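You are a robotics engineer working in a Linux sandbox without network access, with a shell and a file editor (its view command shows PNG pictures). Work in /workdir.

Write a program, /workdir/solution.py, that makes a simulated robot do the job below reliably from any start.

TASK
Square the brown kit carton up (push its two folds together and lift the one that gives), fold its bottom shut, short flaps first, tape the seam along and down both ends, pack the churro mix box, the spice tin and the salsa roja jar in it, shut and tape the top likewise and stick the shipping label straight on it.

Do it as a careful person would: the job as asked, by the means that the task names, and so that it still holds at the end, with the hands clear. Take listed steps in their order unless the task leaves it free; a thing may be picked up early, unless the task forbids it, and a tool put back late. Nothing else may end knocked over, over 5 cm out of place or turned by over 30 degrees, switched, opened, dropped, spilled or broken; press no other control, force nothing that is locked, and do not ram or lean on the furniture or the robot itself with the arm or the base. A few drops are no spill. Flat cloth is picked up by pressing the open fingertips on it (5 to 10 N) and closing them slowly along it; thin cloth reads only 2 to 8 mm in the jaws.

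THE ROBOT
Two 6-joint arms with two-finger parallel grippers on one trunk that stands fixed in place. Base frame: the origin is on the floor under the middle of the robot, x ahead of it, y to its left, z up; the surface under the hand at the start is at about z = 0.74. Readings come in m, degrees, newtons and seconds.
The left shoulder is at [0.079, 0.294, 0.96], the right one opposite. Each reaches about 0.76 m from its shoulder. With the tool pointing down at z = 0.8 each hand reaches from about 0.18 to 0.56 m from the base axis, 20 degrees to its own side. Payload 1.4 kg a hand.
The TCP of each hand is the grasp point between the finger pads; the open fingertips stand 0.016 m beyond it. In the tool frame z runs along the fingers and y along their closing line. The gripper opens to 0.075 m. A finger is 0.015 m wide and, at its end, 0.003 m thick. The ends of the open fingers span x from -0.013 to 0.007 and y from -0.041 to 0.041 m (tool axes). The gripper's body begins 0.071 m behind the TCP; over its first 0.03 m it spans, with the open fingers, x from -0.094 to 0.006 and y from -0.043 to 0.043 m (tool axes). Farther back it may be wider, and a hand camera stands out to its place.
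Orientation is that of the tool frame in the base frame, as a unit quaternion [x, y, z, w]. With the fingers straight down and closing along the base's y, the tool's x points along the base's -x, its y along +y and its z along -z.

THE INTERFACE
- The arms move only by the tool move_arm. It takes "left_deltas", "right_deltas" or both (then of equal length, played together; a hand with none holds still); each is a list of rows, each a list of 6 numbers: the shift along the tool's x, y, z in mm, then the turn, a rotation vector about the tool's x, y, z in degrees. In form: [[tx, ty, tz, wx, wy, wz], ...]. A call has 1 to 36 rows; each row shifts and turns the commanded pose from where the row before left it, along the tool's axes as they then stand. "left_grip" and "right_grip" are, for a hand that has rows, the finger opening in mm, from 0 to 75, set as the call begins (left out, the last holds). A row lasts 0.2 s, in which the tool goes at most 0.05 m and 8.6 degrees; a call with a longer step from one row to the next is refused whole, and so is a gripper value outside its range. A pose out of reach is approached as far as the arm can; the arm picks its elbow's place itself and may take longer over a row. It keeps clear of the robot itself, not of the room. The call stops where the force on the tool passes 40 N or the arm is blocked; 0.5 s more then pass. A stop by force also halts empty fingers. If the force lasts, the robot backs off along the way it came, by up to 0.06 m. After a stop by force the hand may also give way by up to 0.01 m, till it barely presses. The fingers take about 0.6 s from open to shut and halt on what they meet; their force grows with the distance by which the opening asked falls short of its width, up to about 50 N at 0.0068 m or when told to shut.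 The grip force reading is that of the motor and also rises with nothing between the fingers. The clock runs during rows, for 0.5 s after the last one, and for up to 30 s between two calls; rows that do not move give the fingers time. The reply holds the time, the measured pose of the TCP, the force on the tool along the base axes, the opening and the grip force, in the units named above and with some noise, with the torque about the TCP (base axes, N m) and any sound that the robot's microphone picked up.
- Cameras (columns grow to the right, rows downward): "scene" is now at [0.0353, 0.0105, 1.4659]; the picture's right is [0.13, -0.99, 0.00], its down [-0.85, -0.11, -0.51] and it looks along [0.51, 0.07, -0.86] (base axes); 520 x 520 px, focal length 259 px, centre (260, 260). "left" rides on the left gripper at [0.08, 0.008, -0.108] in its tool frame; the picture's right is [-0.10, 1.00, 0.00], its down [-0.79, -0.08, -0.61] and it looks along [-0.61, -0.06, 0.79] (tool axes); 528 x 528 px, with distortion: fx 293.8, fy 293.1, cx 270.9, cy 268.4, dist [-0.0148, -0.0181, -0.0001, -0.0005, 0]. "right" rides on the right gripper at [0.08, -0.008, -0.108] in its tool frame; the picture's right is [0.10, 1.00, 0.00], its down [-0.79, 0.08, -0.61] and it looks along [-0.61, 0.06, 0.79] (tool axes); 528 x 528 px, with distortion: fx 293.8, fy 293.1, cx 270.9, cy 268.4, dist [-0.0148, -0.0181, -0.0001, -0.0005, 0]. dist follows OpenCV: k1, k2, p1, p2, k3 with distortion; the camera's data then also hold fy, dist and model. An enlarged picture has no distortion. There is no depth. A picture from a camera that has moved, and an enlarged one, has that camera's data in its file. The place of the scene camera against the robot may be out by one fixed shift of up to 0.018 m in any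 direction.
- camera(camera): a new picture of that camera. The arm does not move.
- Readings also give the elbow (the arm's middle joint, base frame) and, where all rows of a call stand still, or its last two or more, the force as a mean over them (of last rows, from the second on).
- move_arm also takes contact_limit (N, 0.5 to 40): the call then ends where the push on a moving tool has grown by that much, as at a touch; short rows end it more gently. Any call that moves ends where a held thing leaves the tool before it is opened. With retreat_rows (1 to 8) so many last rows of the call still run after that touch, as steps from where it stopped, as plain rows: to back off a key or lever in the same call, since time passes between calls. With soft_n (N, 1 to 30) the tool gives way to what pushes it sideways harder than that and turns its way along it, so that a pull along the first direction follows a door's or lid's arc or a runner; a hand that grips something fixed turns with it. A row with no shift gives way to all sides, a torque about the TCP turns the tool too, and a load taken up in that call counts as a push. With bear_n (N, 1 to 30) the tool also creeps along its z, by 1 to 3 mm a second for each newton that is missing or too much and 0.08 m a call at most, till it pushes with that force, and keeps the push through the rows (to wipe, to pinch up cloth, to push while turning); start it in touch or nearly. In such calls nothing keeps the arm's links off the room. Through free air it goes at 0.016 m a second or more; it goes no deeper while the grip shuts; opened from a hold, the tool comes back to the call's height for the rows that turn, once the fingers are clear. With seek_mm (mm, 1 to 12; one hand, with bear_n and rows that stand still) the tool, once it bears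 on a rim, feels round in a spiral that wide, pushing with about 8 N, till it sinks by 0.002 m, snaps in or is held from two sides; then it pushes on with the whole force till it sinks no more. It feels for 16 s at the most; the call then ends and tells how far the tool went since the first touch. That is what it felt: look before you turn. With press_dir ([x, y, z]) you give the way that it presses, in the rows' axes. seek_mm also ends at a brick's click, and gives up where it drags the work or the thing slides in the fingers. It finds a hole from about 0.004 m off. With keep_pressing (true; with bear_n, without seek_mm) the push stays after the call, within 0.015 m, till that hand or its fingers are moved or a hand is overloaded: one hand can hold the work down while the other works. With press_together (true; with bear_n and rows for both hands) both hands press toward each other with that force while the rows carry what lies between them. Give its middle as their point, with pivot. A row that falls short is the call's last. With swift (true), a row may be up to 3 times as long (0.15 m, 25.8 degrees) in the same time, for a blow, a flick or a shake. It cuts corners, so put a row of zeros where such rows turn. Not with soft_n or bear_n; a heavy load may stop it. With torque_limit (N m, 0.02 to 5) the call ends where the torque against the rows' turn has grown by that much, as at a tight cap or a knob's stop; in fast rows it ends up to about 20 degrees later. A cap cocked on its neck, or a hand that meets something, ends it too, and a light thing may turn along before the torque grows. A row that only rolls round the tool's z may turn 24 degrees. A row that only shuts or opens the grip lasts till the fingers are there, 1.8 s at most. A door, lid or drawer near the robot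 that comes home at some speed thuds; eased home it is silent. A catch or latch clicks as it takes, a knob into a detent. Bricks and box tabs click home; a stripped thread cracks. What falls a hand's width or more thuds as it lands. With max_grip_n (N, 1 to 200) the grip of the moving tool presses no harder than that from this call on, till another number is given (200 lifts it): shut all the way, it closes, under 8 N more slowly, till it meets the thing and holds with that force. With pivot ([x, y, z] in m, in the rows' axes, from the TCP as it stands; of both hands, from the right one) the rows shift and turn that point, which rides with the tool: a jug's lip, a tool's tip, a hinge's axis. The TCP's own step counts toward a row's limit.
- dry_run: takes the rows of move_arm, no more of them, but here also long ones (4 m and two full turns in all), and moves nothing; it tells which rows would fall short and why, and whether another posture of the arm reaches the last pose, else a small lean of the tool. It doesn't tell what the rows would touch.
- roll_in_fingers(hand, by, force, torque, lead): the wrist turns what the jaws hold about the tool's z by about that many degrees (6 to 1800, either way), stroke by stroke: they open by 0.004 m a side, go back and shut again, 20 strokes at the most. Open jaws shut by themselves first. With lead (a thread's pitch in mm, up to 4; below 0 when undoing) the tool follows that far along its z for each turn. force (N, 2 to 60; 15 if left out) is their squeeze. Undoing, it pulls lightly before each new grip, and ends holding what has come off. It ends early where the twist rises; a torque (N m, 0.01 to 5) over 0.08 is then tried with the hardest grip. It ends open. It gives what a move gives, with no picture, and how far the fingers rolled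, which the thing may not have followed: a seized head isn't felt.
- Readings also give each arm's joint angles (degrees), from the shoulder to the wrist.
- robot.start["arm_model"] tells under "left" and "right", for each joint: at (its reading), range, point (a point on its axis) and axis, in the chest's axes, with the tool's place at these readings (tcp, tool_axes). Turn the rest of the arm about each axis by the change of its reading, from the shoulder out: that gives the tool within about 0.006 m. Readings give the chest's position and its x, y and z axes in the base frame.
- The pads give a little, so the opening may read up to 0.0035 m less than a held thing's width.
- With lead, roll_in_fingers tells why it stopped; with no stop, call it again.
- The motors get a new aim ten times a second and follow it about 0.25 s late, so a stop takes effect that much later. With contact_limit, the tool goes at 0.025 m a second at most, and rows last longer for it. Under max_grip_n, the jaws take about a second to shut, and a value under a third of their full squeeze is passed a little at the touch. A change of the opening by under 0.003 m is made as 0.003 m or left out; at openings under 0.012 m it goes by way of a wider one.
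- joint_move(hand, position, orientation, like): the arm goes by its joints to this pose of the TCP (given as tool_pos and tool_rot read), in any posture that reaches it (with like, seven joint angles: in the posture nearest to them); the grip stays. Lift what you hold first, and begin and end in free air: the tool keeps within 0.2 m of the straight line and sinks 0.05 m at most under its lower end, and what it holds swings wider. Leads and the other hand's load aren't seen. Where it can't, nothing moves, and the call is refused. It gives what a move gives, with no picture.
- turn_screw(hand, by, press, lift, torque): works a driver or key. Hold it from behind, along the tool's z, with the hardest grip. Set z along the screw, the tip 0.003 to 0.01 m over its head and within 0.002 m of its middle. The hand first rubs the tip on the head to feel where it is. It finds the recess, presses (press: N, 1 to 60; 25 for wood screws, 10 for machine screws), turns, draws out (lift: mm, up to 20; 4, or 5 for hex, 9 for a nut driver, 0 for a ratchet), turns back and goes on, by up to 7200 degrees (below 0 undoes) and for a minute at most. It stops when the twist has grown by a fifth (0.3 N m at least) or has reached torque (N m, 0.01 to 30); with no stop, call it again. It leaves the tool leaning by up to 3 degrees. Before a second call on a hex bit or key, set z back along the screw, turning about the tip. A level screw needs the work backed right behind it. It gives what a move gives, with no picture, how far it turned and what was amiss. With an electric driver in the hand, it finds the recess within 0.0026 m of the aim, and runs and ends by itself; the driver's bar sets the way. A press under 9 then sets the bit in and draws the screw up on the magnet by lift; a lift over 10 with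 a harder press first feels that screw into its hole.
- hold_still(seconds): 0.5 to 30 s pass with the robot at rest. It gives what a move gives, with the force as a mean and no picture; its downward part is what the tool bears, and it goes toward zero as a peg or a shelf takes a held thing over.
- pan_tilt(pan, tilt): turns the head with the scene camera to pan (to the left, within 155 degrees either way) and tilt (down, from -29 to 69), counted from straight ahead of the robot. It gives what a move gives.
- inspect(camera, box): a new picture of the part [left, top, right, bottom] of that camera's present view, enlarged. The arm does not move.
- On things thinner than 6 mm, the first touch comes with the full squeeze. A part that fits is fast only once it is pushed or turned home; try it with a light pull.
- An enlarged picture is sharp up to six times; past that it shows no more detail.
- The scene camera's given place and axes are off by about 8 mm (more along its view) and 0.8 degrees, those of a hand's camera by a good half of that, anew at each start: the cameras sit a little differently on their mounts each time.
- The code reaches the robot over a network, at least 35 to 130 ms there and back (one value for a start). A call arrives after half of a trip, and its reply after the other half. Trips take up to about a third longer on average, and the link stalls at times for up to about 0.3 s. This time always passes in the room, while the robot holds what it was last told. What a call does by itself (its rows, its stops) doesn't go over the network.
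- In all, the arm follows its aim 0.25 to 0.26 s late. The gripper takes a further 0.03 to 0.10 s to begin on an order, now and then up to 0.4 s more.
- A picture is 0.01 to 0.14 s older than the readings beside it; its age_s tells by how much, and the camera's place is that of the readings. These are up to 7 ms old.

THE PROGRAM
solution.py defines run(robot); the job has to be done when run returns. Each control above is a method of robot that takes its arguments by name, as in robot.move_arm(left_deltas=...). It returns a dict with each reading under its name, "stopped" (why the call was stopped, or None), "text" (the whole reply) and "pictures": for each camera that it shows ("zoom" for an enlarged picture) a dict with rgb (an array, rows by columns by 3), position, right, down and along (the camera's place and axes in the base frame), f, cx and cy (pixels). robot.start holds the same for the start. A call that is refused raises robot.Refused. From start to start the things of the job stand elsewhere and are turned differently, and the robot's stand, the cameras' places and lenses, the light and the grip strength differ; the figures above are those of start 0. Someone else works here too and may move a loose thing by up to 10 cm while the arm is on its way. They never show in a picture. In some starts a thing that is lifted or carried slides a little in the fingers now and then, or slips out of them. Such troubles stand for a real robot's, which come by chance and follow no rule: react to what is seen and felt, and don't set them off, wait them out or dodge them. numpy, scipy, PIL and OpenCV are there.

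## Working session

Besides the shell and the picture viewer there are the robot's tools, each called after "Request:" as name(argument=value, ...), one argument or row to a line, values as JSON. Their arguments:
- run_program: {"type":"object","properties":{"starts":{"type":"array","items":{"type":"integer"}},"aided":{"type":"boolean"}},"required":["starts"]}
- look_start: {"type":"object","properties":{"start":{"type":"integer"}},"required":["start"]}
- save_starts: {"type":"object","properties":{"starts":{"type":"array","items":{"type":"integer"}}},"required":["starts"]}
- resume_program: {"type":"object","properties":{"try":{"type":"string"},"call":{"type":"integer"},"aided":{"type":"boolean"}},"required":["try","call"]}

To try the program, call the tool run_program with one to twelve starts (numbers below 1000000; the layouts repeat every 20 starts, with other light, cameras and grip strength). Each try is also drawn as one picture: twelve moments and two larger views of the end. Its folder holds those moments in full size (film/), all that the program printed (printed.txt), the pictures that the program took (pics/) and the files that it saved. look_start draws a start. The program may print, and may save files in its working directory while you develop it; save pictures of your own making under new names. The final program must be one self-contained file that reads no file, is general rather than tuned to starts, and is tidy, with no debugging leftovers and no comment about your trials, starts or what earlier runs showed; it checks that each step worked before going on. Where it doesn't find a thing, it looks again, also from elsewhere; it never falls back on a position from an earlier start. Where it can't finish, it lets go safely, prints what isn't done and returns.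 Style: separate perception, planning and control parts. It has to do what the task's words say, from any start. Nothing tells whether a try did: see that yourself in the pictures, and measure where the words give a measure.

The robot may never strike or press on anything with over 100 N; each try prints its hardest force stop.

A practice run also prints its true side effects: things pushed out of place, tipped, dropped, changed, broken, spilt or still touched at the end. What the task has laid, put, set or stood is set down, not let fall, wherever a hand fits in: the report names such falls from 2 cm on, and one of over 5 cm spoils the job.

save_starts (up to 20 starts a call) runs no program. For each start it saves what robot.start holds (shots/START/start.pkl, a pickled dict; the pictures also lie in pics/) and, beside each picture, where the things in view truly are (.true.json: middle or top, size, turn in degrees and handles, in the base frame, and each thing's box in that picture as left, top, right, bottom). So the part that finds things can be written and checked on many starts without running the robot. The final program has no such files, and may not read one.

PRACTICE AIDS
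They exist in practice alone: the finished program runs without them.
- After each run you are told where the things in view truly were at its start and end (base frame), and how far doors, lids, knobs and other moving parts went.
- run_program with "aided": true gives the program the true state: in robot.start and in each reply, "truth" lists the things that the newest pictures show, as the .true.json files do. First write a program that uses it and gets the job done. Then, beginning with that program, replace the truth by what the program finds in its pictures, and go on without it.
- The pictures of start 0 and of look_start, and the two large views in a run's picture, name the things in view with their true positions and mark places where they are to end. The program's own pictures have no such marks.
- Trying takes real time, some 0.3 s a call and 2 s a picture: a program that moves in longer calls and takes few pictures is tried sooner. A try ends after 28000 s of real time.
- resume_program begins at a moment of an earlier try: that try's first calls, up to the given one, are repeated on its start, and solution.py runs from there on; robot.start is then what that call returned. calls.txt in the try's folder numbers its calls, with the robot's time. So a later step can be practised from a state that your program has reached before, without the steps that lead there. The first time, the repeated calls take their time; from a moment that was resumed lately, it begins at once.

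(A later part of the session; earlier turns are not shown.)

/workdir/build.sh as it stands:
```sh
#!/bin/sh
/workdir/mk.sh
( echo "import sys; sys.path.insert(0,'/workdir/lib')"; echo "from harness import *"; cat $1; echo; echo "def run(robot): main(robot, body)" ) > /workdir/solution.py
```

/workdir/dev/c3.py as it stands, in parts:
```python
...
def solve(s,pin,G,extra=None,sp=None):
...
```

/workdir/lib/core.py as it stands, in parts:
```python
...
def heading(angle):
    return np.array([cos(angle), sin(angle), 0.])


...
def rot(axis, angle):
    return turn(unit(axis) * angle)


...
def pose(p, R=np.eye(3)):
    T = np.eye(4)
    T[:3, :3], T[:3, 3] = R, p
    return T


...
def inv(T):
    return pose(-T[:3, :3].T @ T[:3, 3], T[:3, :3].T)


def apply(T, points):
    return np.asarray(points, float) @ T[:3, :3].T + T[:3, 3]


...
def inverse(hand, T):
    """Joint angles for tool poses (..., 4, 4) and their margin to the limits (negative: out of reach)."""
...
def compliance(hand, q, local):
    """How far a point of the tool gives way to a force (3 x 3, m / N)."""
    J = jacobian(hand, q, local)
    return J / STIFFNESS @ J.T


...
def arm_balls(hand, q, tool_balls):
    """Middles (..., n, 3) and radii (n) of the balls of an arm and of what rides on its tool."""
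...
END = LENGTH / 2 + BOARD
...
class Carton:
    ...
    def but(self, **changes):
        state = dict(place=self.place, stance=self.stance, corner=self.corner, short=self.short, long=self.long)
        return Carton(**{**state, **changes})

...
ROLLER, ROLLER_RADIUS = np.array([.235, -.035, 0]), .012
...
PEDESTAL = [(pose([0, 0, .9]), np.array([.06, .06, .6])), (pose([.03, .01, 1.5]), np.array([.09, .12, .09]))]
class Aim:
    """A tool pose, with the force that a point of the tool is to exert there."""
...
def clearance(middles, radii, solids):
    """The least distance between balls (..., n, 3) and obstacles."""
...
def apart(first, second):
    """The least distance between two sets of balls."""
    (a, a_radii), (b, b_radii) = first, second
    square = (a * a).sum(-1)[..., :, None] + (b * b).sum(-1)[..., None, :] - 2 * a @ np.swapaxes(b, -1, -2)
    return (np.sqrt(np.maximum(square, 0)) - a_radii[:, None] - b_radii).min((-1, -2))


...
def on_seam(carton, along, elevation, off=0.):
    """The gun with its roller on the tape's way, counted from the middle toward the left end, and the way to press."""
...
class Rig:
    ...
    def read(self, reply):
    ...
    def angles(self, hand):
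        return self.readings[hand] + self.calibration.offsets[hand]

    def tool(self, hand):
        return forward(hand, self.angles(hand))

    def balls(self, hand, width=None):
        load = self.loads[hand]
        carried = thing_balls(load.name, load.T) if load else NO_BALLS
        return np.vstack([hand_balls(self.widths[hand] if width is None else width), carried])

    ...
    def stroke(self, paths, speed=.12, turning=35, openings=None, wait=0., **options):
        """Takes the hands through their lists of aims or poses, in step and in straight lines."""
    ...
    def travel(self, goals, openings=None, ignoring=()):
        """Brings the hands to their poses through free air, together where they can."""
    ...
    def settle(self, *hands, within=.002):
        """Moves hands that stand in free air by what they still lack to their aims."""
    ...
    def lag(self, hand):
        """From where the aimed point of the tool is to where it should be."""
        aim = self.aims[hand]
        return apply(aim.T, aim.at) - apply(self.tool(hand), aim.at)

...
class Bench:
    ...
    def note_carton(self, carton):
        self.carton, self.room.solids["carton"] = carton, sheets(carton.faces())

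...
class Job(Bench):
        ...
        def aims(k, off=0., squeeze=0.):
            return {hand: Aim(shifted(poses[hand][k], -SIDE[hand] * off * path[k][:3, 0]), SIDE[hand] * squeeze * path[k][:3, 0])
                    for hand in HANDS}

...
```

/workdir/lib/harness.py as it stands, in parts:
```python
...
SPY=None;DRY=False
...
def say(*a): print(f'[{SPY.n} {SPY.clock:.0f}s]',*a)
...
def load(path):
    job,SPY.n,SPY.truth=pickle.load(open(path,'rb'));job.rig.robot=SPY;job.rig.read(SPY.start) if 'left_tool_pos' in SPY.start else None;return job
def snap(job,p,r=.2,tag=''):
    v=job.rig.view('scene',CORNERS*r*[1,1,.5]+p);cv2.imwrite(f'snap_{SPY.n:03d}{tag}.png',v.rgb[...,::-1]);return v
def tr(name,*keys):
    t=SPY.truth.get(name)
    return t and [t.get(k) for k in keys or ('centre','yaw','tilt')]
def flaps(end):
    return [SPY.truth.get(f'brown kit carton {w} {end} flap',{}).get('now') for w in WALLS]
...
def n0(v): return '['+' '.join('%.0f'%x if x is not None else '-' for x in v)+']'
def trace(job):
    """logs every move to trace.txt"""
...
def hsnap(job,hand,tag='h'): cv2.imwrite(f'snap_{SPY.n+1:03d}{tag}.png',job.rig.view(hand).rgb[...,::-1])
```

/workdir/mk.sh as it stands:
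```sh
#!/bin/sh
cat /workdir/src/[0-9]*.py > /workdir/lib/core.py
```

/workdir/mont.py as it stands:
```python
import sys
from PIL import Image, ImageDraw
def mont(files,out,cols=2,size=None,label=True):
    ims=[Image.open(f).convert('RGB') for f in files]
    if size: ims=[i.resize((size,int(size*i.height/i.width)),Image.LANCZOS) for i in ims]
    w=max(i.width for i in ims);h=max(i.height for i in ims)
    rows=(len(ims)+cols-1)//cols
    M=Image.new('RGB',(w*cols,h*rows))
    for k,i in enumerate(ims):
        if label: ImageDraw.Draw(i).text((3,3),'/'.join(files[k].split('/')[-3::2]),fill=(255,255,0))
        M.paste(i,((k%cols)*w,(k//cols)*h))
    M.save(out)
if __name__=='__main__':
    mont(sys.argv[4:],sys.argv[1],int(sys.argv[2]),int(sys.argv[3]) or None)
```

View /workdir/m.png

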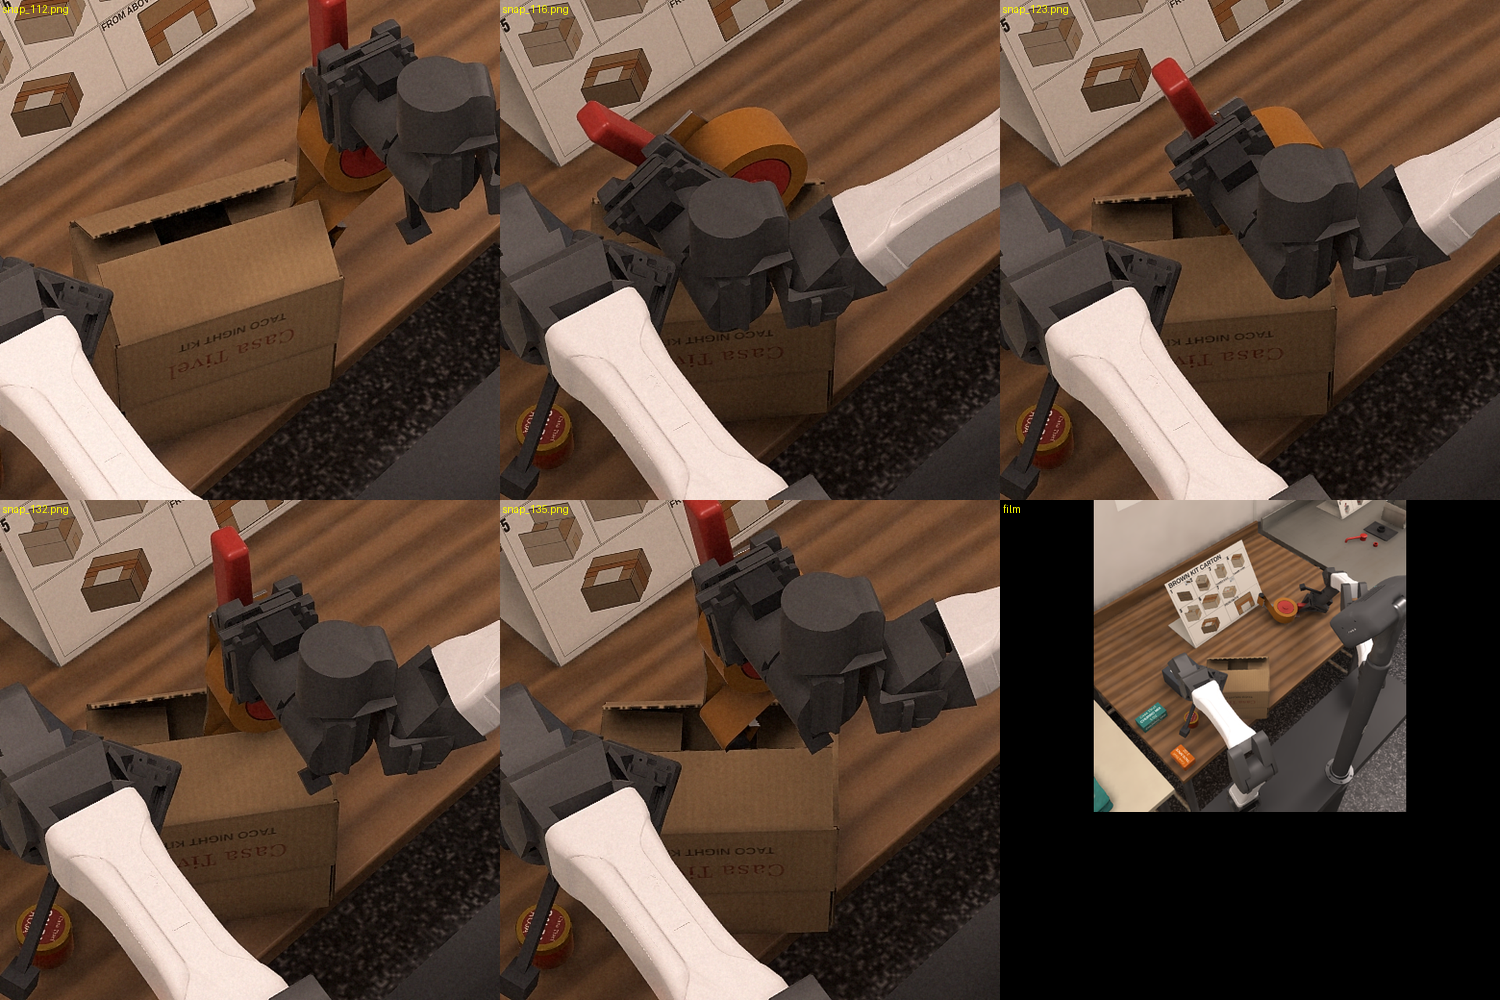

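```bash
cd /workdir
cat > dev/x4.py <<'E'
import harness as H
def body(robot,s=None):
    b=load('/workdir/runs/024_start42/ck_gun.pkl');trace(b);rig=b.rig
    t=tr('brown kit carton');yaw=t[1];p=np.array(t[0])+.077*heading(yaw+90)
    c=b.carton.but(place=(p[0],p[1],yaw));b.note_carton(c);say(c.place)
    L=rig.loads[RIGHT].T;at=apply(L,ROLLER);G=c.lid[:3,:3]
    def A(a,e,F=0,off=0): T,n=on_seam(c,a,e,off);return Aim(T@inv(L),F*n,at)
    def rep(tag,a=-.06,pic=True):
        C=compliance(RIGHT,rig.angles(RIGHT),at);F=rig.aims[RIGHT].force+np.linalg.solve(C,rig.lag(RIGHT))
        say(tag,'at',n0(apply(inv(c.lid)@rig.tool(RIGHT),at)*1e3),'F',(F@G).round(1),[k for k in H.SPY.truth if 'tape' in k and 'gun' not in k],flaps('bottom')[::2])
        if pic: snap(b,apply(c.lid,[-a,0,0]),.1)
    def go(*aims,**k): rig.stroke({RIGHT:list(aims)},speed=k.pop('speed',.05),**k)
    def stuck(): return np.linalg.norm(rig.lag(RIGHT))>.014
    rig.travel({RIGHT:A(-.098,90,0,.03).T});rig.settle(RIGHT);rep('near')
    say((G.T@compliance(RIGHT,rig.angles(RIGHT),at)@G*1e3).round(1).tolist())
    for e,F in ((90,6),(75,12)):
        go(A(-.098,e),A(-.098,e,F),wait=1,speed=.08);rep(f'press {e} {F}',pic=False)
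        go(A(-.045,e,F));rep('rolled',pic=False)
        go(A(-.045,e),A(-.04,e,0,.04),speed=.08);rep('lifted')
        if stuck(): return
        go(A(-.098,e,0,.03))
    W=END+.064
    go(A(-END,100,0,.04),A(-END-.019,115,0,.04),A(-W,125,0,.025),speed=.1);rig.settle(RIGHT);rep('wall near',-.12)
    go(A(-W,125),A(-W,125,5),wait=1);rep('wall',-.12)
    go(A(-W+.025,125,5));rep('wall rolled',-.12)
    go(A(-W+.025,125),A(-W+.03,125,0,.05));rep('off',-.12)
E
./build.sh dev/x4.py; python - <<'E'
import sys;sys.path.insert(0,'/workdir/lib')
import pickle,harness
from core import *
j,n,t=pickle.load(open('/workdir/runs/024_start42/ck_gun.pkl','rb'));print(n)
t=t['brown kit carton'];yaw=t['yaw'];p=np.array(t['centre'])+.077*heading(yaw+90);c=j.carton.but(place=(p[0],p[1],yaw));print(c.place,j.carton.place)
L=j.rig.loads[RIGHT].T;W=END+.064
for a,e,off in ((-.098,90,.03),(-.045,75,0),(-END-.019,115,.04),(-W,125,.025),(-W,125,0),(-W+.03,125,.05)):
    q,m=inverse(RIGHT,on_seam(c,a,e,off)[0]@inv(L));print(a,e,q.round(0),m.round(0),apart(arm_balls(RIGHT,q,j.rig.balls(RIGHT)),j.rig.body(LEFT)).round(3),clearance(*arm_balls(RIGHT,q,j.rig.balls(RIGHT)),PEDESTAL))
E
```

```text
99
[   0.403   -0.119 -109.   ] [   0.394   -0.118 -106.501]
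-0.098 90 [ 36. -38. 133.  -5. 146.   0.] 32.0 0.1 0.1420156299672536
-0.045 75 [ 50. -12. 126. -23. 159. -14.] 19.0 0.033 0.1064253314972906
-0.13269999999999998 115 [-28. -64. 157.  -3.  81.  25.] 18.0 0.179 0.10602579784668976
-0.1777 125 [-37. -63. 173. -19.  72.  35.] 2.0 0.188 0.07031022327450902
-0.1777 125 [-24. -66. 173. -16.  85.  35.] 2.0 0.166 0.11988218245995998
-0.1477 125 [-49. -59. 166. -16.  60.  35.] 9.0 0.195 0.03604288560212915
```

```bash
cd /workdir; sed -i 's/,125/,115/g; s/A(-W+.03,115,0,.05)/A(-W+.03,112,0,.04)/' dev/x4.py; ./build.sh dev/x4.py
```

```text
(no output)
```

Request:
resume_program(
  try="024_start42",
  call=99,
  aided=true,
)

```text
start 42: the program ran to its end; ended at 197 s after 22 calls; force stops 0; side effects: tk carton back bottom is still touched; tk carton front bottom is still touched; tk gun is still touched; picture: runs/025_start42/film.png
truly, at the start (base frame, m): brown kit carton middle [0.5, -0.18, 0.742], turned -90.0 degrees; churro mix box middle [0.492, 0.045, 0.759], turned -94.0 degrees; brown kit carton inside top [0.455, -0.18, 0.818], turned -90.0 degrees; spice tin middle [0.384, 0.017, 0.756], turned -20.0 degrees; salsa roja jar middle [0.474, 0.177, 0.76], turned 121.0 degrees; shipping label middle [0.615, 0.075, 0.815], turned -90.0 degrees; brown kit carton front bottom flap middle [0.411, -0.18, 0.742], turned to 0.0 degrees (shut 90.0, open 0.0); brown kit carton left bottom flap middle [0.415, -0.145, 0.748], turned to 0.0 degrees (shut 90.0, open 0.0); brown kit carton back bottom flap middle [0.411, -0.33, 0.751], turned to 0.0 degrees (shut 90.0, open 0.0); brown kit carton left wall middle [0.5, -0.145, 0.748], turned to 2.0 degrees (shut 90.0, open 0.0); brown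 kit carton back wall middle [0.5, -0.33, 0.751], turned to 178.0 degrees (shut 90.0, open 0.0); brown kit carton front top flap middle [0.589, -0.18, 0.742], turned to 0.0 degrees (shut 90.0, open 0.0); brown kit carton left top flap middle [0.585, -0.145, 0.748], turned to 0.0 degrees (shut 90.0, open 0.0); brown kit carton back top flap middle [0.589, -0.33, 0.751], turned to 0.0 degrees (shut 90.0, open 0.0); label feeder middle [0.641, 0.075, 0.777], turned -90.0 degrees; red tape gun middle [0.529, -0.591, 0.769], turned 10.0 degrees
truly, at the end (base frame, m): brown kit carton middle [0.331, -0.087, 0.866], turned -110.0 degrees; churro mix box middle [0.588, 0.275, 0.759], turned -89.0 degrees; brown kit carton inside top [0.403, -0.114, 0.911], turned -110.0 degrees; spice tin middle [0.382, 0.293, 0.756], turned 0.0 degrees; salsa roja jar middle [0.474, 0.177, 0.76], turned 121.0 degrees; shipping label middle [0.615, 0.075, 0.815], turned -90.0 degrees; brown kit carton left bottom flap middle [0.43, -0.043, 0.91], turned to 94.3 degrees (shut 90.0, open 0.0); red tape gun middle [0.306, -0.376, 1.038], turned 64.0 degrees; brown kit carton left wall middle [0.442, -0.007, 0.866], turned to 91.5 degrees (shut 90.0, open 0.0); brown kit carton front bottom flap middle [0.367, -0.101, 0.917], turned to 90.4 degrees (shut 90.0, open 0.0); brown kit carton back bottom flap middle [0.441, -0.123, 0.917], turned to 90.5 degrees (shut 90.0, open 0.0); brown kit carton back wall middle [0.477, -0.136, 0.866], turned to 88.5 degrees (shut 90.0, open 0.0); brown kit carton right bottom flap middle [0.378, -0.181, 0.912], turned to 92.4 degrees (shut 90.0, open 0.0); brown kit carton left top flap middle [0.442, -0.008, 0.782], turned to 1.2 degrees (shut 90.0, open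 0.0); brown kit carton front top flap middle [0.332, -0.088, 0.778], turned to 1.6 degrees (shut 90.0, open 0.0); brown kit carton back top flap middle [0.477, -0.136, 0.778], turned to 0.4 degrees (shut 90.0, open 0.0)
truly, parts that move: brown kit carton front bottom flap turns from 90 (shut) to 0 (open) degrees: 0 at the start, -1.4 to 90.4 on the way, 90.4 at the end; brown kit carton left bottom flap turns from 90 (shut) to 0 (open) degrees: 0 at the start, 0 to 94.4 on the way, 94.3 at the end; brown kit carton back bottom flap turns from 90 (shut) to 0 (open) degrees: 0 at the start, -1.4 to 90.5 on the way, 90.5 at the end; brown kit carton left wall turns from 90 (shut) to 0 (open) degrees: 2 at the start, 2 to 92.4 on the way, 91.5 at the end; brown kit carton back wall turns from 90 (shut) to 0 (open) degrees: 178 at the start, 87.6 to 178 on the way, 88.5 at the end; brown kit carton front top flap turns from 90 (shut) to 0 (open) degrees: 0 at the start, 0 to 2.2 on the way, 1.6 at the end; brown kit carton left top flap turns from 90 (shut) to 0 (open) degrees: 0 at the start, 0 to 1.2 on the way, 1.2 at the end; brown kit carton back top flap turns from 90 (shut) to 0 (open) degrees: 0 at the start, 0 to 1.1 on the way, 0.4 at the end
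```

```bash
cd /workdir; ./lg 025 42 . 150; cd runs/025_start42; python ../../mont.py ../../m.png 4 390 snap_*.png
```

```text
[99 162s] [0.403 -0.119 -109]
[101 170s] near at [98 1 46] F [-0.1 0.6 -0.4] [] [90.4 90.5]
[102 170s] [[13.6 -1.8 -5.7] [-1.8 2.5 3.3] [-5.7 3.3 7.4]]
[103 172s] press 90 6 at [132 -21 -20] F [-0.3 -1.6 1.7] [] [90.4 90.5]
[104 174s] rolled at [131 -26 -30] F [-5.6 -11.2 11.4] [] [90.4 90.5]
[105 176s] lifted at [45 3 57] F [-0.5 -1.5 -0.1] [] [90.4 90.5]
[108 181s] press 75 12 at [135 -23 -24] F [-1.9 -0.8 1.4] [] [90.4 90.5]
[109 183s] rolled at [130 -25 -25] F [-9.3 -7.1 8.9] [] [90.4 90.5]
[110 185s] lifted at [48 2 58] F [-0.8 -1.6 -0.6] [] [90.4 90.5]
[114 191s] wall near at [151 2 -40] F [0.1 -0.4 0.1] [] [90.4 90.5]
[116 194s] wall at [112 -4 -31] F [-4.3 1.6 -1.3] [] [90.4 90.5]
[118 195s] wall rolled at [91 -8 6] F [4.3 -5.2 3.2] [] [90.4 90.5]
[120 197s] off at [168 2 -9] F [-0.7 0.7 -0.7] [] [90.4 90.5]
[121 197s] end
```

View /workdir/m.png

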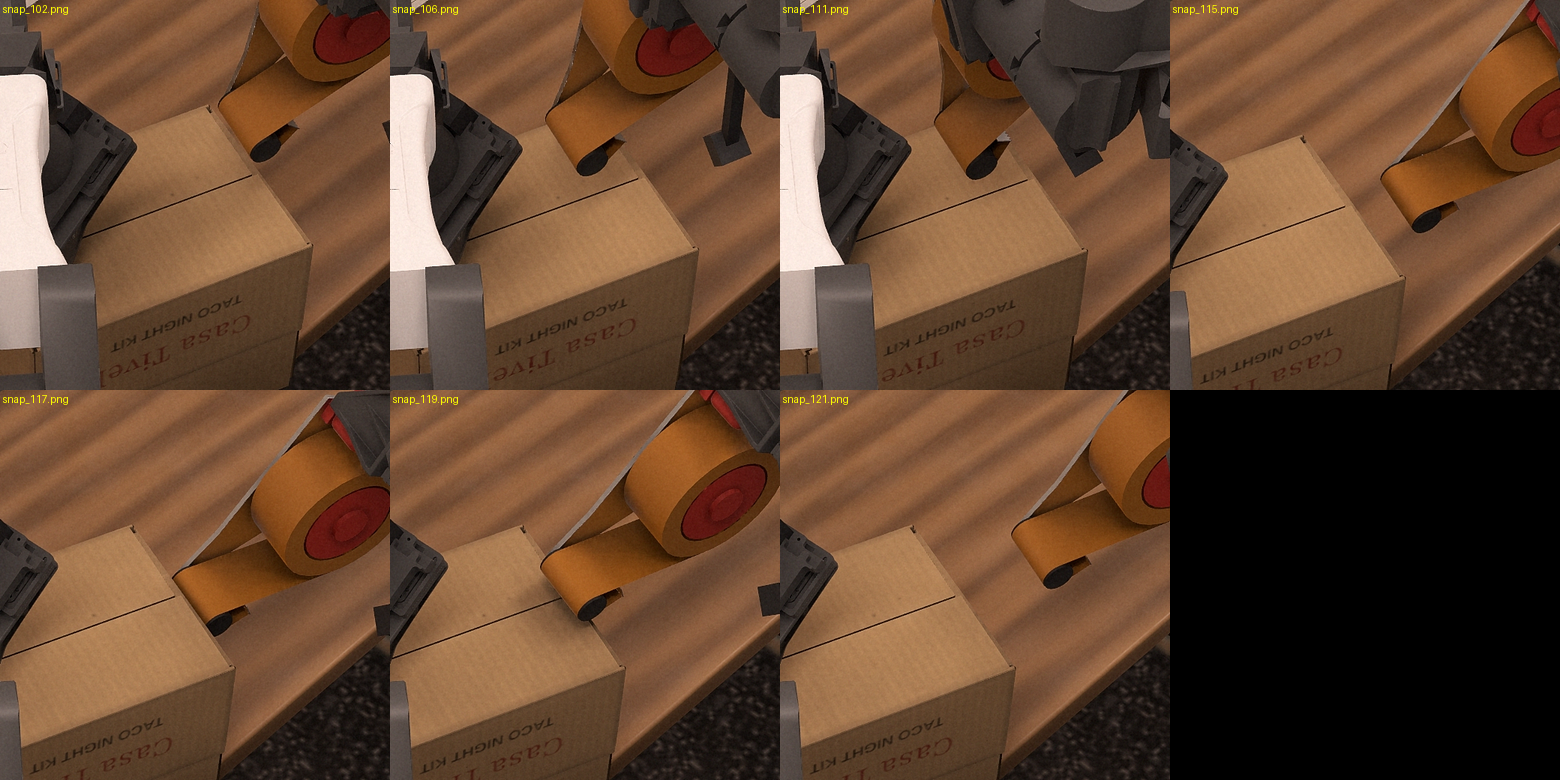

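```bash
cd /workdir; python - <<'E'
s=open('dev/x4.py').read()
s=s[:s.index("    rig.travel({RIGHT:A(-.098")]
s=s.replace("        if pic: snap(b,apply(c.lid,[-a,0,0]),.1)\n","""        v=snap(b,apply(c.lid,[-a,0,.03]),.1) if pic else None
        g=H.SPY.truth['red tape gun'];T=rig.tool(RIGHT)@L
        say('   true in believed gun frame',n0(apply(inv(T),g['handles'][0])*1e3),n0(apply(inv(T),g['centre'])*1e3),g['tilt'],'believed',round(np.degrees(np.arccos(T[2,2]))))
        LOG.append((tag,T,g,rig.angles(RIGHT),v,c));pickle.dump(LOG,open('log.pkl','wb'))
""")
s=s.replace("def body","LOG=[]\ndef body")
s+='''    rep('lifted from table',pic=False);say(H.SPY.truth['red tape gun'])
    rig.travel({RIGHT:A(-.06,90,0,.03).T});rig.settle(RIGHT);rep('near');hsnap(b,RIGHT)
    for e,F in ((90,5),(75,10)):
        go(A(-.06,e),A(-.06,e,F),wait=1,speed=.08);rep(f'press {e} {F}')
        go(A(-.015,e,F));rep('rolled')
        go(A(-.015,e),A(-.01,e,0,.04),speed=.08);rep('lifted')
        if stuck(): return
        go(A(-.06,e,0,.03))
    hsnap(b,RIGHT);hsnap(b,LEFT)
'''
open('dev/x4.py','w').write(s)
E
./build.sh dev/x4.py
```

```text
(no output)
```

Request:
resume_program(
  try="024_start42",
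  call=99,
  aided=true,
)

```text
start 42: the program ran to its end; ended at 185 s after 20 calls; force stops 0; side effects: tk carton back bottom is still touched; tk carton front bottom is still touched; tk gun is still touched; picture: runs/026_start42/film.png
truly, at the start (base frame, m): brown kit carton middle [0.5, -0.18, 0.742], turned -90.0 degrees; churro mix box middle [0.492, 0.045, 0.759], turned -94.0 degrees; brown kit carton inside top [0.455, -0.18, 0.818], turned -90.0 degrees; spice tin middle [0.384, 0.017, 0.756], turned -20.0 degrees; salsa roja jar middle [0.474, 0.177, 0.76], turned 121.0 degrees; shipping label middle [0.615, 0.075, 0.815], turned -90.0 degrees; brown kit carton front bottom flap middle [0.411, -0.18, 0.742], turned to 0.0 degrees (shut 90.0, open 0.0); brown kit carton left bottom flap middle [0.415, -0.145, 0.748], turned to 0.0 degrees (shut 90.0, open 0.0); brown kit carton back bottom flap middle [0.411, -0.33, 0.751], turned to 0.0 degrees (shut 90.0, open 0.0); brown kit carton left wall middle [0.5, -0.145, 0.748], turned to 2.0 degrees (shut 90.0, open 0.0); brown kit carton back wall middle [0.5, -0.33, 0.751], turned to 178.0 degrees (shut 90.0, open 0.0); brown kit carton front top flap middle [0.589, -0.18, 0.742], turned to 0.0 degrees (shut 90.0, open 0.0); brown kit carton left top flap middle [0.585, -0.145, 0.748], turned to 0.0 degrees (shut 90.0, open 0.0); brown kit carton back top flap middle [0.589, -0.33, 0.751], turned to 0.0 degrees (shut 90.0, open 0.0); label feeder middle [0.641, 0.075, 0.777], turned -90.0 degrees; red tape gun middle [0.529, -0.591, 0.769], turned 10.0 degrees
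truly, at the end (base frame, m): brown kit carton middle [0.33, -0.093, 0.866], turned -109.0 degrees; churro mix box middle [0.588, 0.275, 0.759], turned -89.0 degrees; brown kit carton inside top [0.403, -0.119, 0.911], turned -109.0 degrees; spice tin middle [0.382, 0.293, 0.756], turned 0.0 degrees; salsa roja jar middle [0.474, 0.177, 0.76], turned 121.0 degrees; shipping label middle [0.615, 0.075, 0.815], turned -90.0 degrees; brown kit carton left bottom flap middle [0.429, -0.048, 0.91], turned to 94.3 degrees (shut 90.0, open 0.0); red tape gun middle [0.366, -0.18, 1.133], turned -100.0 degrees; brown kit carton left wall middle [0.441, -0.012, 0.866], turned to 91.4 degrees (shut 90.0, open 0.0); brown kit carton front bottom flap middle [0.367, -0.106, 0.917], turned to 90.4 degrees (shut 90.0, open 0.0); brown kit carton back bottom flap middle [0.441, -0.128, 0.917], turned to 90.5 degrees (shut 90.0, open 0.0); brown kit carton back wall middle [0.477, -0.141, 0.866], turned to 88.6 degrees (shut 90.0, open 0.0); brown kit carton right bottom flap middle [0.378, -0.186, 0.912], turned to 92.5 degrees (shut 90.0, open 0.0); brown kit carton left top flap middle [0.44, -0.012, 0.782], turned to 1.2 degrees (shut 90.0, open 0.0); brown kit carton front top flap middle [0.332, -0.094, 0.778], turned to 1.9 degrees (shut 90.0, open 0.0); brown kit carton right wall middle [0.367, -0.223, 0.866], turned to 91.4 degrees (shut 90.0, open 0.0)
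truly, parts that move: brown kit carton front bottom flap turns from 90 (shut) to 0 (open) degrees: 0 at the start, 0 to 90.4 on the way, 90.4 at the end; brown kit carton left bottom flap turns from 90 (shut) to 0 (open) degrees: 0 at the start, 0 to 94.3 on the way, 94.3 at the end; brown kit carton back bottom flap turns from 90 (shut) to 0 (open) degrees: 0 at the start, 0 to 90.5 on the way, 90.5 at the end; brown kit carton left wall turns from 90 (shut) to 0 (open) degrees: 2 at the start, 2 to 91.4 on the way, 91.4 at the end; brown kit carton back wall turns from 90 (shut) to 0 (open) degrees: 178 at the start, 88.6 to 178 on the way, 88.6 at the end; brown kit carton front top flap turns from 90 (shut) to 0 (open) degrees: 0 at the start, 0 to 1.9 on the way, 1.9 at the end; brown kit carton left top flap turns from 90 (shut) to 0 (open) degrees: 0 at the start, 0 to 1.2 on the way, 1.2 at the end; brown kit carton back top flap turns from 90 (shut) to 0 (open) degrees: 0 at the start, 0 to 0 on the way, 0 at the end
```

```bash
cd /workdir; ./lg 026 42 . 250; cd runs/026_start42; python ../../mont.py ../../m.png 4 390 snap_*.png
```

```text
[99 162s] [0.403 -0.119 -109]
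[99 162s] lifted from table at [325 371 -96] F [0.4 -0.6 0.4] [] [90.4 90.5]
[99 162s] true in believed gun frame [-13 2 0] [81 18 -1] 0 believed 1
[99 162s] {'name': 'red tape gun' 'centre': [0.487 -0.577 0.818] 'size': [0.307 0.125 0.058] 'yaw': 29.0 'tilt': 0 'foot_top_z': [0.788 0.848] 'handles': [[0.414 -0.638 0.818]]}
[101 169s] near at [60 -1 45] F [-0 0.8 -0.3] [] [90.4 90.5]
[102 169s] true in believed gun frame [-20 2 16] [74 15 12] 92 believed 90
[104 172s] press 90 5 at [85 -12 -7] F [-0.4 0.9 -1.7] [] [90.4 90.5]
[105 172s] true in believed gun frame [-19 2 15] [74 15 12] 90 believed 87
[106 174s] rolled at [42 -10 -6] F [-0.6 0.2 -1.3] [] [90.4 90.5]
[107 174s] true in believed gun frame [-19 1 16] [75 15 13] 90 believed 88
[108 175s] lifted at [10 3 59] F [-0.3 -1 -0.4] [] [90.4 90.5]
[109 175s] true in believed gun frame [-20 2 16] [74 15 13] 92 believed 90
[111 180s] press 75 10 at [80 -9 -4] F [-0.6 0.5 -4.4] [] [90.4 90.5]
[112 180s] true in believed gun frame [-18 4 17] [75 17 13] 90 believed 88
[113 182s] rolled at [46 -8 -3] F [-1.6 -1 -4.3] [] [90.4 90.5]
[114 182s] true in believed gun frame [-18 4 16] [76 18 13] 90 believed 88
[115 184s] lifted at [13 3 56] F [-0.4 -2.2 0.2] [] [90.4 90.5]
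[116 184s] true in believed gun frame [-19 3 18] [74 16 15] 92 believed 90
[119 185s] end
```

View /workdir/m.png

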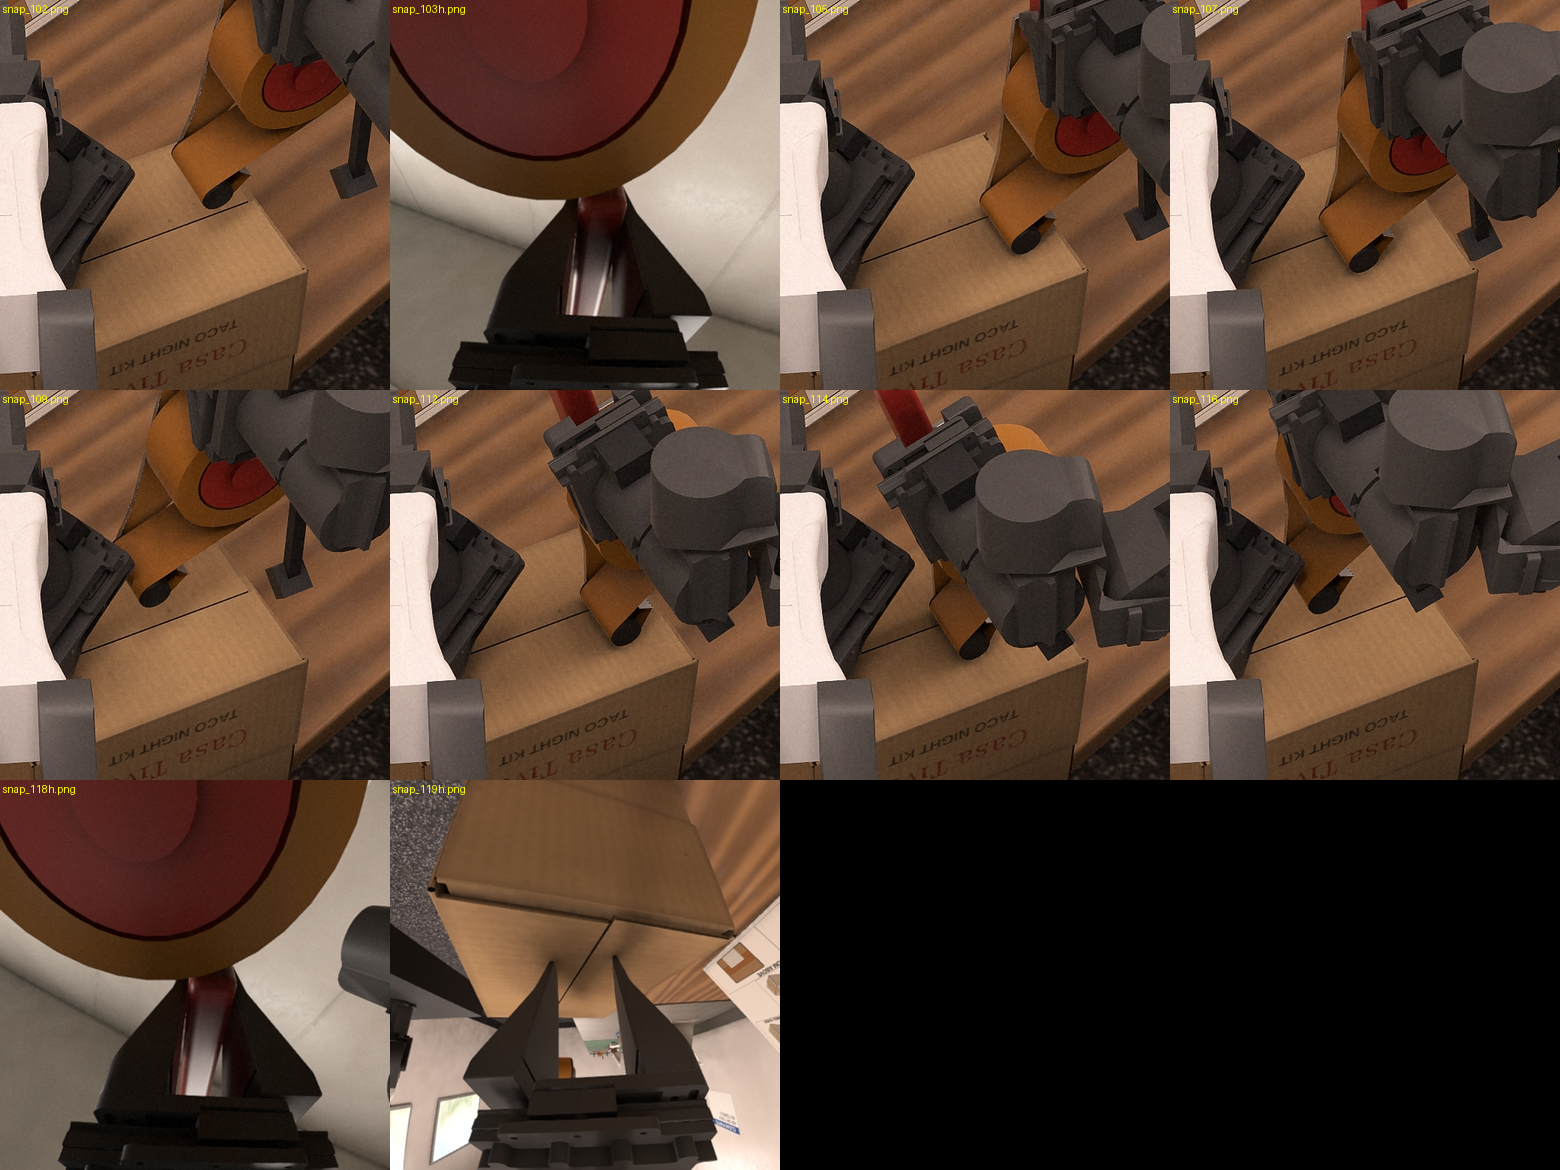

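```bash
cd /workdir; python - <<'E'
s=open('dev/x4.py').read()
s=s[:s.index("    rep('lifted from table'")]
s=s.replace("    L=rig.loads[RIGHT].T;","    rig.loads[RIGHT].T=rig.loads[RIGHT].T@pose([-.02,.001,.016],rot(Y,2)@rot(Z,-2))\n    L=rig.loads[RIGHT].T;")
s+='''    rig.travel({RIGHT:A(-.075,90,0,.02).T});rig.settle(RIGHT);rep('near')
    for e,F,a in ((90,9,-.03),(65,9,-.05),(80,16,-.04)):
        go(A(-.075,e,0,.02),speed=.1)
        go(A(-.075,e),A(-.075,e,F),wait=1,speed=.1);rep(f'press {e} {F}',pic=False)
        go(A(a,e,F));rep('rolled')
        go(A(a,e),A(a,e+5,0,.04),speed=.1);rep('lifted')
        if stuck(): return
    hsnap(b,LEFT)
'''
open('dev/x4.py','w').write(s)
E
./build.sh dev/x4.py; python - <<'E'
import sys;sys.path.insert(0,'/workdir/lib')
import pickle,harness
from core import *
j,n,t=pickle.load(open('/workdir/runs/024_start42/ck_gun.pkl','rb'))
t=t['brown kit carton'];yaw=t['yaw'];p=np.array(t['centre'])+.077*heading(yaw+90);c=j.carton.but(place=(p[0],p[1],yaw))
L=j.rig.loads[RIGHT].T@pose([-.02,.001,.016]);W=END+.064
for a,e,off in ((-.075,65,.02),(-.05,65,0),(-.05,70,0.04),(-.075,50,0)):
    q,m=inverse(RIGHT,on_seam(c,a,e,off)[0]@inv(L));print(a,e,q.round(0),m.round(0),apart(arm_balls(RIGHT,q,j.rig.balls(RIGHT)),j.rig.body(LEFT)).round(3))
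E
```

```text
-0.075 65 [ 47. -10. 126. -26. 156. -25.] 22.0 0.041
-0.05 65 [ 49.  -3. 125. -31. 158. -25.] 20.0 0.014
-0.05 70 [ 48.  -9. 120. -20. 157. -20.] 21.0 0.045
-0.075 50 [ 51.   4. 123. -37. 160. -40.] 18.0 -0.017
```

Request:
resume_program(
  try="024_start42",
  call=99,
  aided=true,
)

```text
start 42: the program ran to its end; ended at 191 s after 22 calls; force stops 0; side effects: tk carton back bottom is still touched; tk carton front bottom is still touched; tk gun is still touched; picture: runs/027_start42/film.png
truly, at the start (base frame, m): brown kit carton middle [0.5, -0.18, 0.742], turned -90.0 degrees; churro mix box middle [0.492, 0.045, 0.759], turned -94.0 degrees; brown kit carton inside top [0.455, -0.18, 0.818], turned -90.0 degrees; spice tin middle [0.384, 0.017, 0.756], turned -20.0 degrees; salsa roja jar middle [0.474, 0.177, 0.76], turned 121.0 degrees; shipping label middle [0.615, 0.075, 0.815], turned -90.0 degrees; brown kit carton front bottom flap middle [0.411, -0.18, 0.742], turned to 0.0 degrees (shut 90.0, open 0.0); brown kit carton left bottom flap middle [0.415, -0.145, 0.748], turned to 0.0 degrees (shut 90.0, open 0.0); brown kit carton back bottom flap middle [0.411, -0.33, 0.751], turned to 0.0 degrees (shut 90.0, open 0.0); brown kit carton left wall middle [0.5, -0.145, 0.748], turned to 2.0 degrees (shut 90.0, open 0.0); brown kit carton back wall middle [0.5, -0.33, 0.751], turned to 178.0 degrees (shut 90.0, open 0.0); brown kit carton front top flap middle [0.589, -0.18, 0.742], turned to 0.0 degrees (shut 90.0, open 0.0); brown kit carton left top flap middle [0.585, -0.145, 0.748], turned to 0.0 degrees (shut 90.0, open 0.0); brown kit carton back top flap middle [0.589, -0.33, 0.751], turned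 to 0.0 degrees (shut 90.0, open 0.0); label feeder middle [0.641, 0.075, 0.777], turned -90.0 degrees; red tape gun middle [0.529, -0.591, 0.769], turned 10.0 degrees
truly, at the end (base frame, m): brown kit carton middle [0.331, -0.094, 0.866], turned -109.0 degrees; churro mix box middle [0.588, 0.275, 0.759], turned -89.0 degrees; brown kit carton inside top [0.403, -0.119, 0.911], turned -109.0 degrees; spice tin middle [0.382, 0.293, 0.756], turned 0.0 degrees; salsa roja jar middle [0.474, 0.177, 0.76], turned 121.0 degrees; shipping label middle [0.615, 0.075, 0.815], turned -90.0 degrees; brown kit carton left bottom flap middle [0.429, -0.048, 0.909], turned to 96.0 degrees (shut 90.0, open 0.0); red tape gun middle [0.375, -0.204, 1.116], turned -108.0 degrees; brown kit carton left wall middle [0.441, -0.012, 0.866], turned to 91.4 degrees (shut 90.0, open 0.0); brown kit carton front bottom flap middle [0.367, -0.106, 0.917], turned to 90.4 degrees (shut 90.0, open 0.0); brown kit carton back bottom flap middle [0.441, -0.128, 0.917], turned to 90.6 degrees (shut 90.0, open 0.0); brown kit carton back wall middle [0.477, -0.141, 0.866], turned to 88.6 degrees (shut 90.0, open 0.0); brown kit carton right bottom flap middle [0.378, -0.186, 0.911], turned to 93.0 degrees (shut 90.0, open 0.0); brown kit carton left top flap middle [0.441, -0.012, 0.782], turned to 1.2 degrees (shut 90.0, open 0.0); brown kit carton front top flap middle [0.332, -0.094, 0.778], turned to 1.7 degrees (shut 90.0, open 0.0); brown kit carton right wall middle [0.367, -0.223, 0.866], turned to 91.4 degrees (shut 90.0, open 0.0)
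truly, parts that move: brown kit carton front bottom flap turns from 90 (shut) to 0 (open) degrees: 0 at the start, 0 to 90.5 on the way, 90.4 at the end; brown kit carton left bottom flap turns from 90 (shut) to 0 (open) degrees: 0 at the start, 0 to 96 on the way, 96 at the end; brown kit carton back bottom flap turns from 90 (shut) to 0 (open) degrees: 0 at the start, 0 to 90.6 on the way, 90.6 at the end; brown kit carton left wall turns from 90 (shut) to 0 (open) degrees: 2 at the start, 2 to 91.4 on the way, 91.4 at the end; brown kit carton back wall turns from 90 (shut) to 0 (open) degrees: 178 at the start, 88.6 to 178 on the way, 88.6 at the end; brown kit carton front top flap turns from 90 (shut) to 0 (open) degrees: 0 at the start, 0 to 1.9 on the way, 1.7 at the end; brown kit carton left top flap turns from 90 (shut) to 0 (open) degrees: 0 at the start, 0 to 1.2 on the way, 1.2 at the end; brown kit carton back top flap turns from 90 (shut) to 0 (open) degrees: 0 at the start, 0 to 0 on the way, 0 at the end
```

```bash
cd /workdir; ./lg 027 42 . 250; cd runs/027_start42; python ../../mont.py ../../m.png 4 390 snap_*.png
```

```text
[99 162s] [0.403 -0.119 -109]
[101 170s] near at [75 0 37] F [-0.4 1.8 -1.4] [] [90.4 90.5]
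[102 170s] true in believed gun frame [-0 1 -1] [94 17 -2] 91 believed 90
[104 173s] press 90 9 at [82 -3 13] F [-0.8 2.2 -10.3] [] [90.4 90.5]
[104 173s] true in believed gun frame [-1 1 -0] [93 17 -1] 90 believed 90
[105 174s] rolled at [46 0 13] F [-1.5 -0.1 -9.8] [] [90.4 90.5]
[106 174s] true in believed gun frame [0 3 -1] [93 19 -1] 90 believed 90
[107 176s] lifted at [27 2 58] F [0.3 -1 0.3] [] [90.4 90.5]
[108 176s] true in believed gun frame [0 -1 1] [94 15 0] 90 believed 90
[110 180s] press 65 9 at [81 -0 13] F [-0.6 -1.2 -7.9] [] [90.5 90.5]
[110 180s] true in believed gun frame [1 2 1] [94 20 1] 90 believed 90
[111 181s] rolled at [75 -2 13] F [-2.6 -3.3 -7.5] [] [90.4 90.5]
[112 181s] true in believed gun frame [3 5 -0] [96 22 1] 90 believed 89
[113 183s] lifted at [62 -1 55] F [-1 -0.7 0.1] [] [90.4 90.5]
[114 183s] true in believed gun frame [1 1 2] [95 18 2] 90 believed 90
[116 187s] press 80 16 at [92 -2 12] F [-1.3 -0.9 -15.6] [] [90.4 90.5]
[116 187s] true in believed gun frame [-1 3 1] [92 18 1] 90 believed 89
[117 188s] rolled at [82 -2 12] F [-3.9 -3.8 -16] [] [90.4 90.6]
[118 188s] true in believed gun frame [1 5 -1] [94 22 -1] 89 believed 89
[119 191s] lifted at [50 2 54] F [-0.9 -1.7 0.2] [] [90.4 90.6]
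[120 191s] true in believed gun frame [0 0 -0] [94 17 1] 90 believed 90
[121 191s] end
```

View /workdir/m.png

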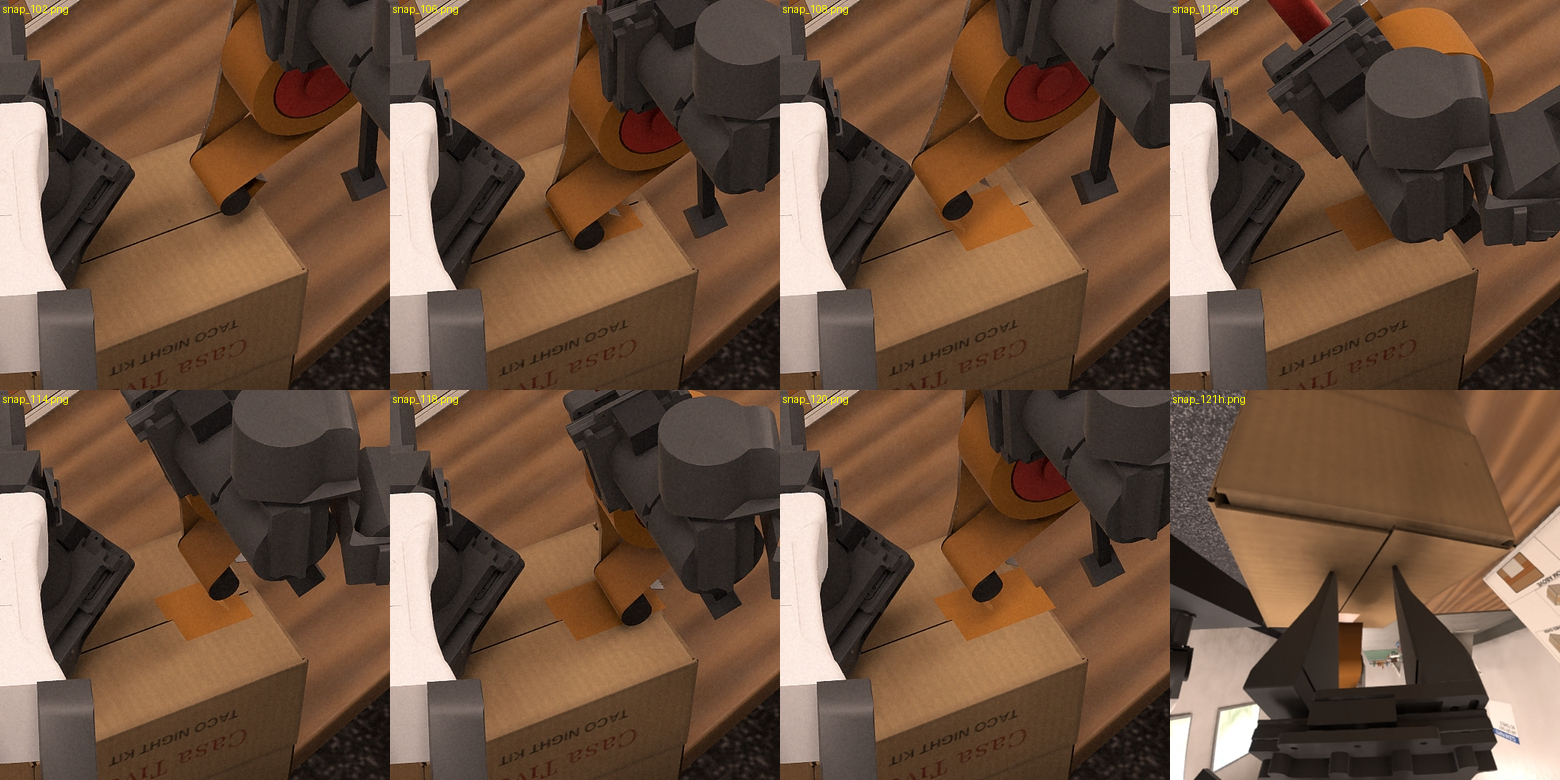

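```bash
cd /workdir
cd runs/027_start42; python - <<'E'
import cv2,numpy as np
ims=[]
for n,(x,y) in (('106',(.55,.55)),('108',(.5,.52)),('114',(.55,.52)),('118',(.56,.53)),('120',(.55,.52))):
    im=cv2.imread(f'snap_{n}.png');h,w=im.shape[:2];r=int(.2*w);cx,cy=int(x*w),int(y*h)
    ims.append(cv2.resize(im[cy-r:cy+r,cx-r:cx+r],(480,480),interpolation=cv2.INTER_CUBIC))
im=cv2.imread('snap_121h.png');ims.append(cv2.resize(im[220:420,150:350],(480,480),interpolation=cv2.INTER_CUBIC))
cv2.imwrite('../../m.png',np.vstack([np.hstack(ims[:3]),np.hstack(ims[3:])]))
E
```

```text
(no output)
```

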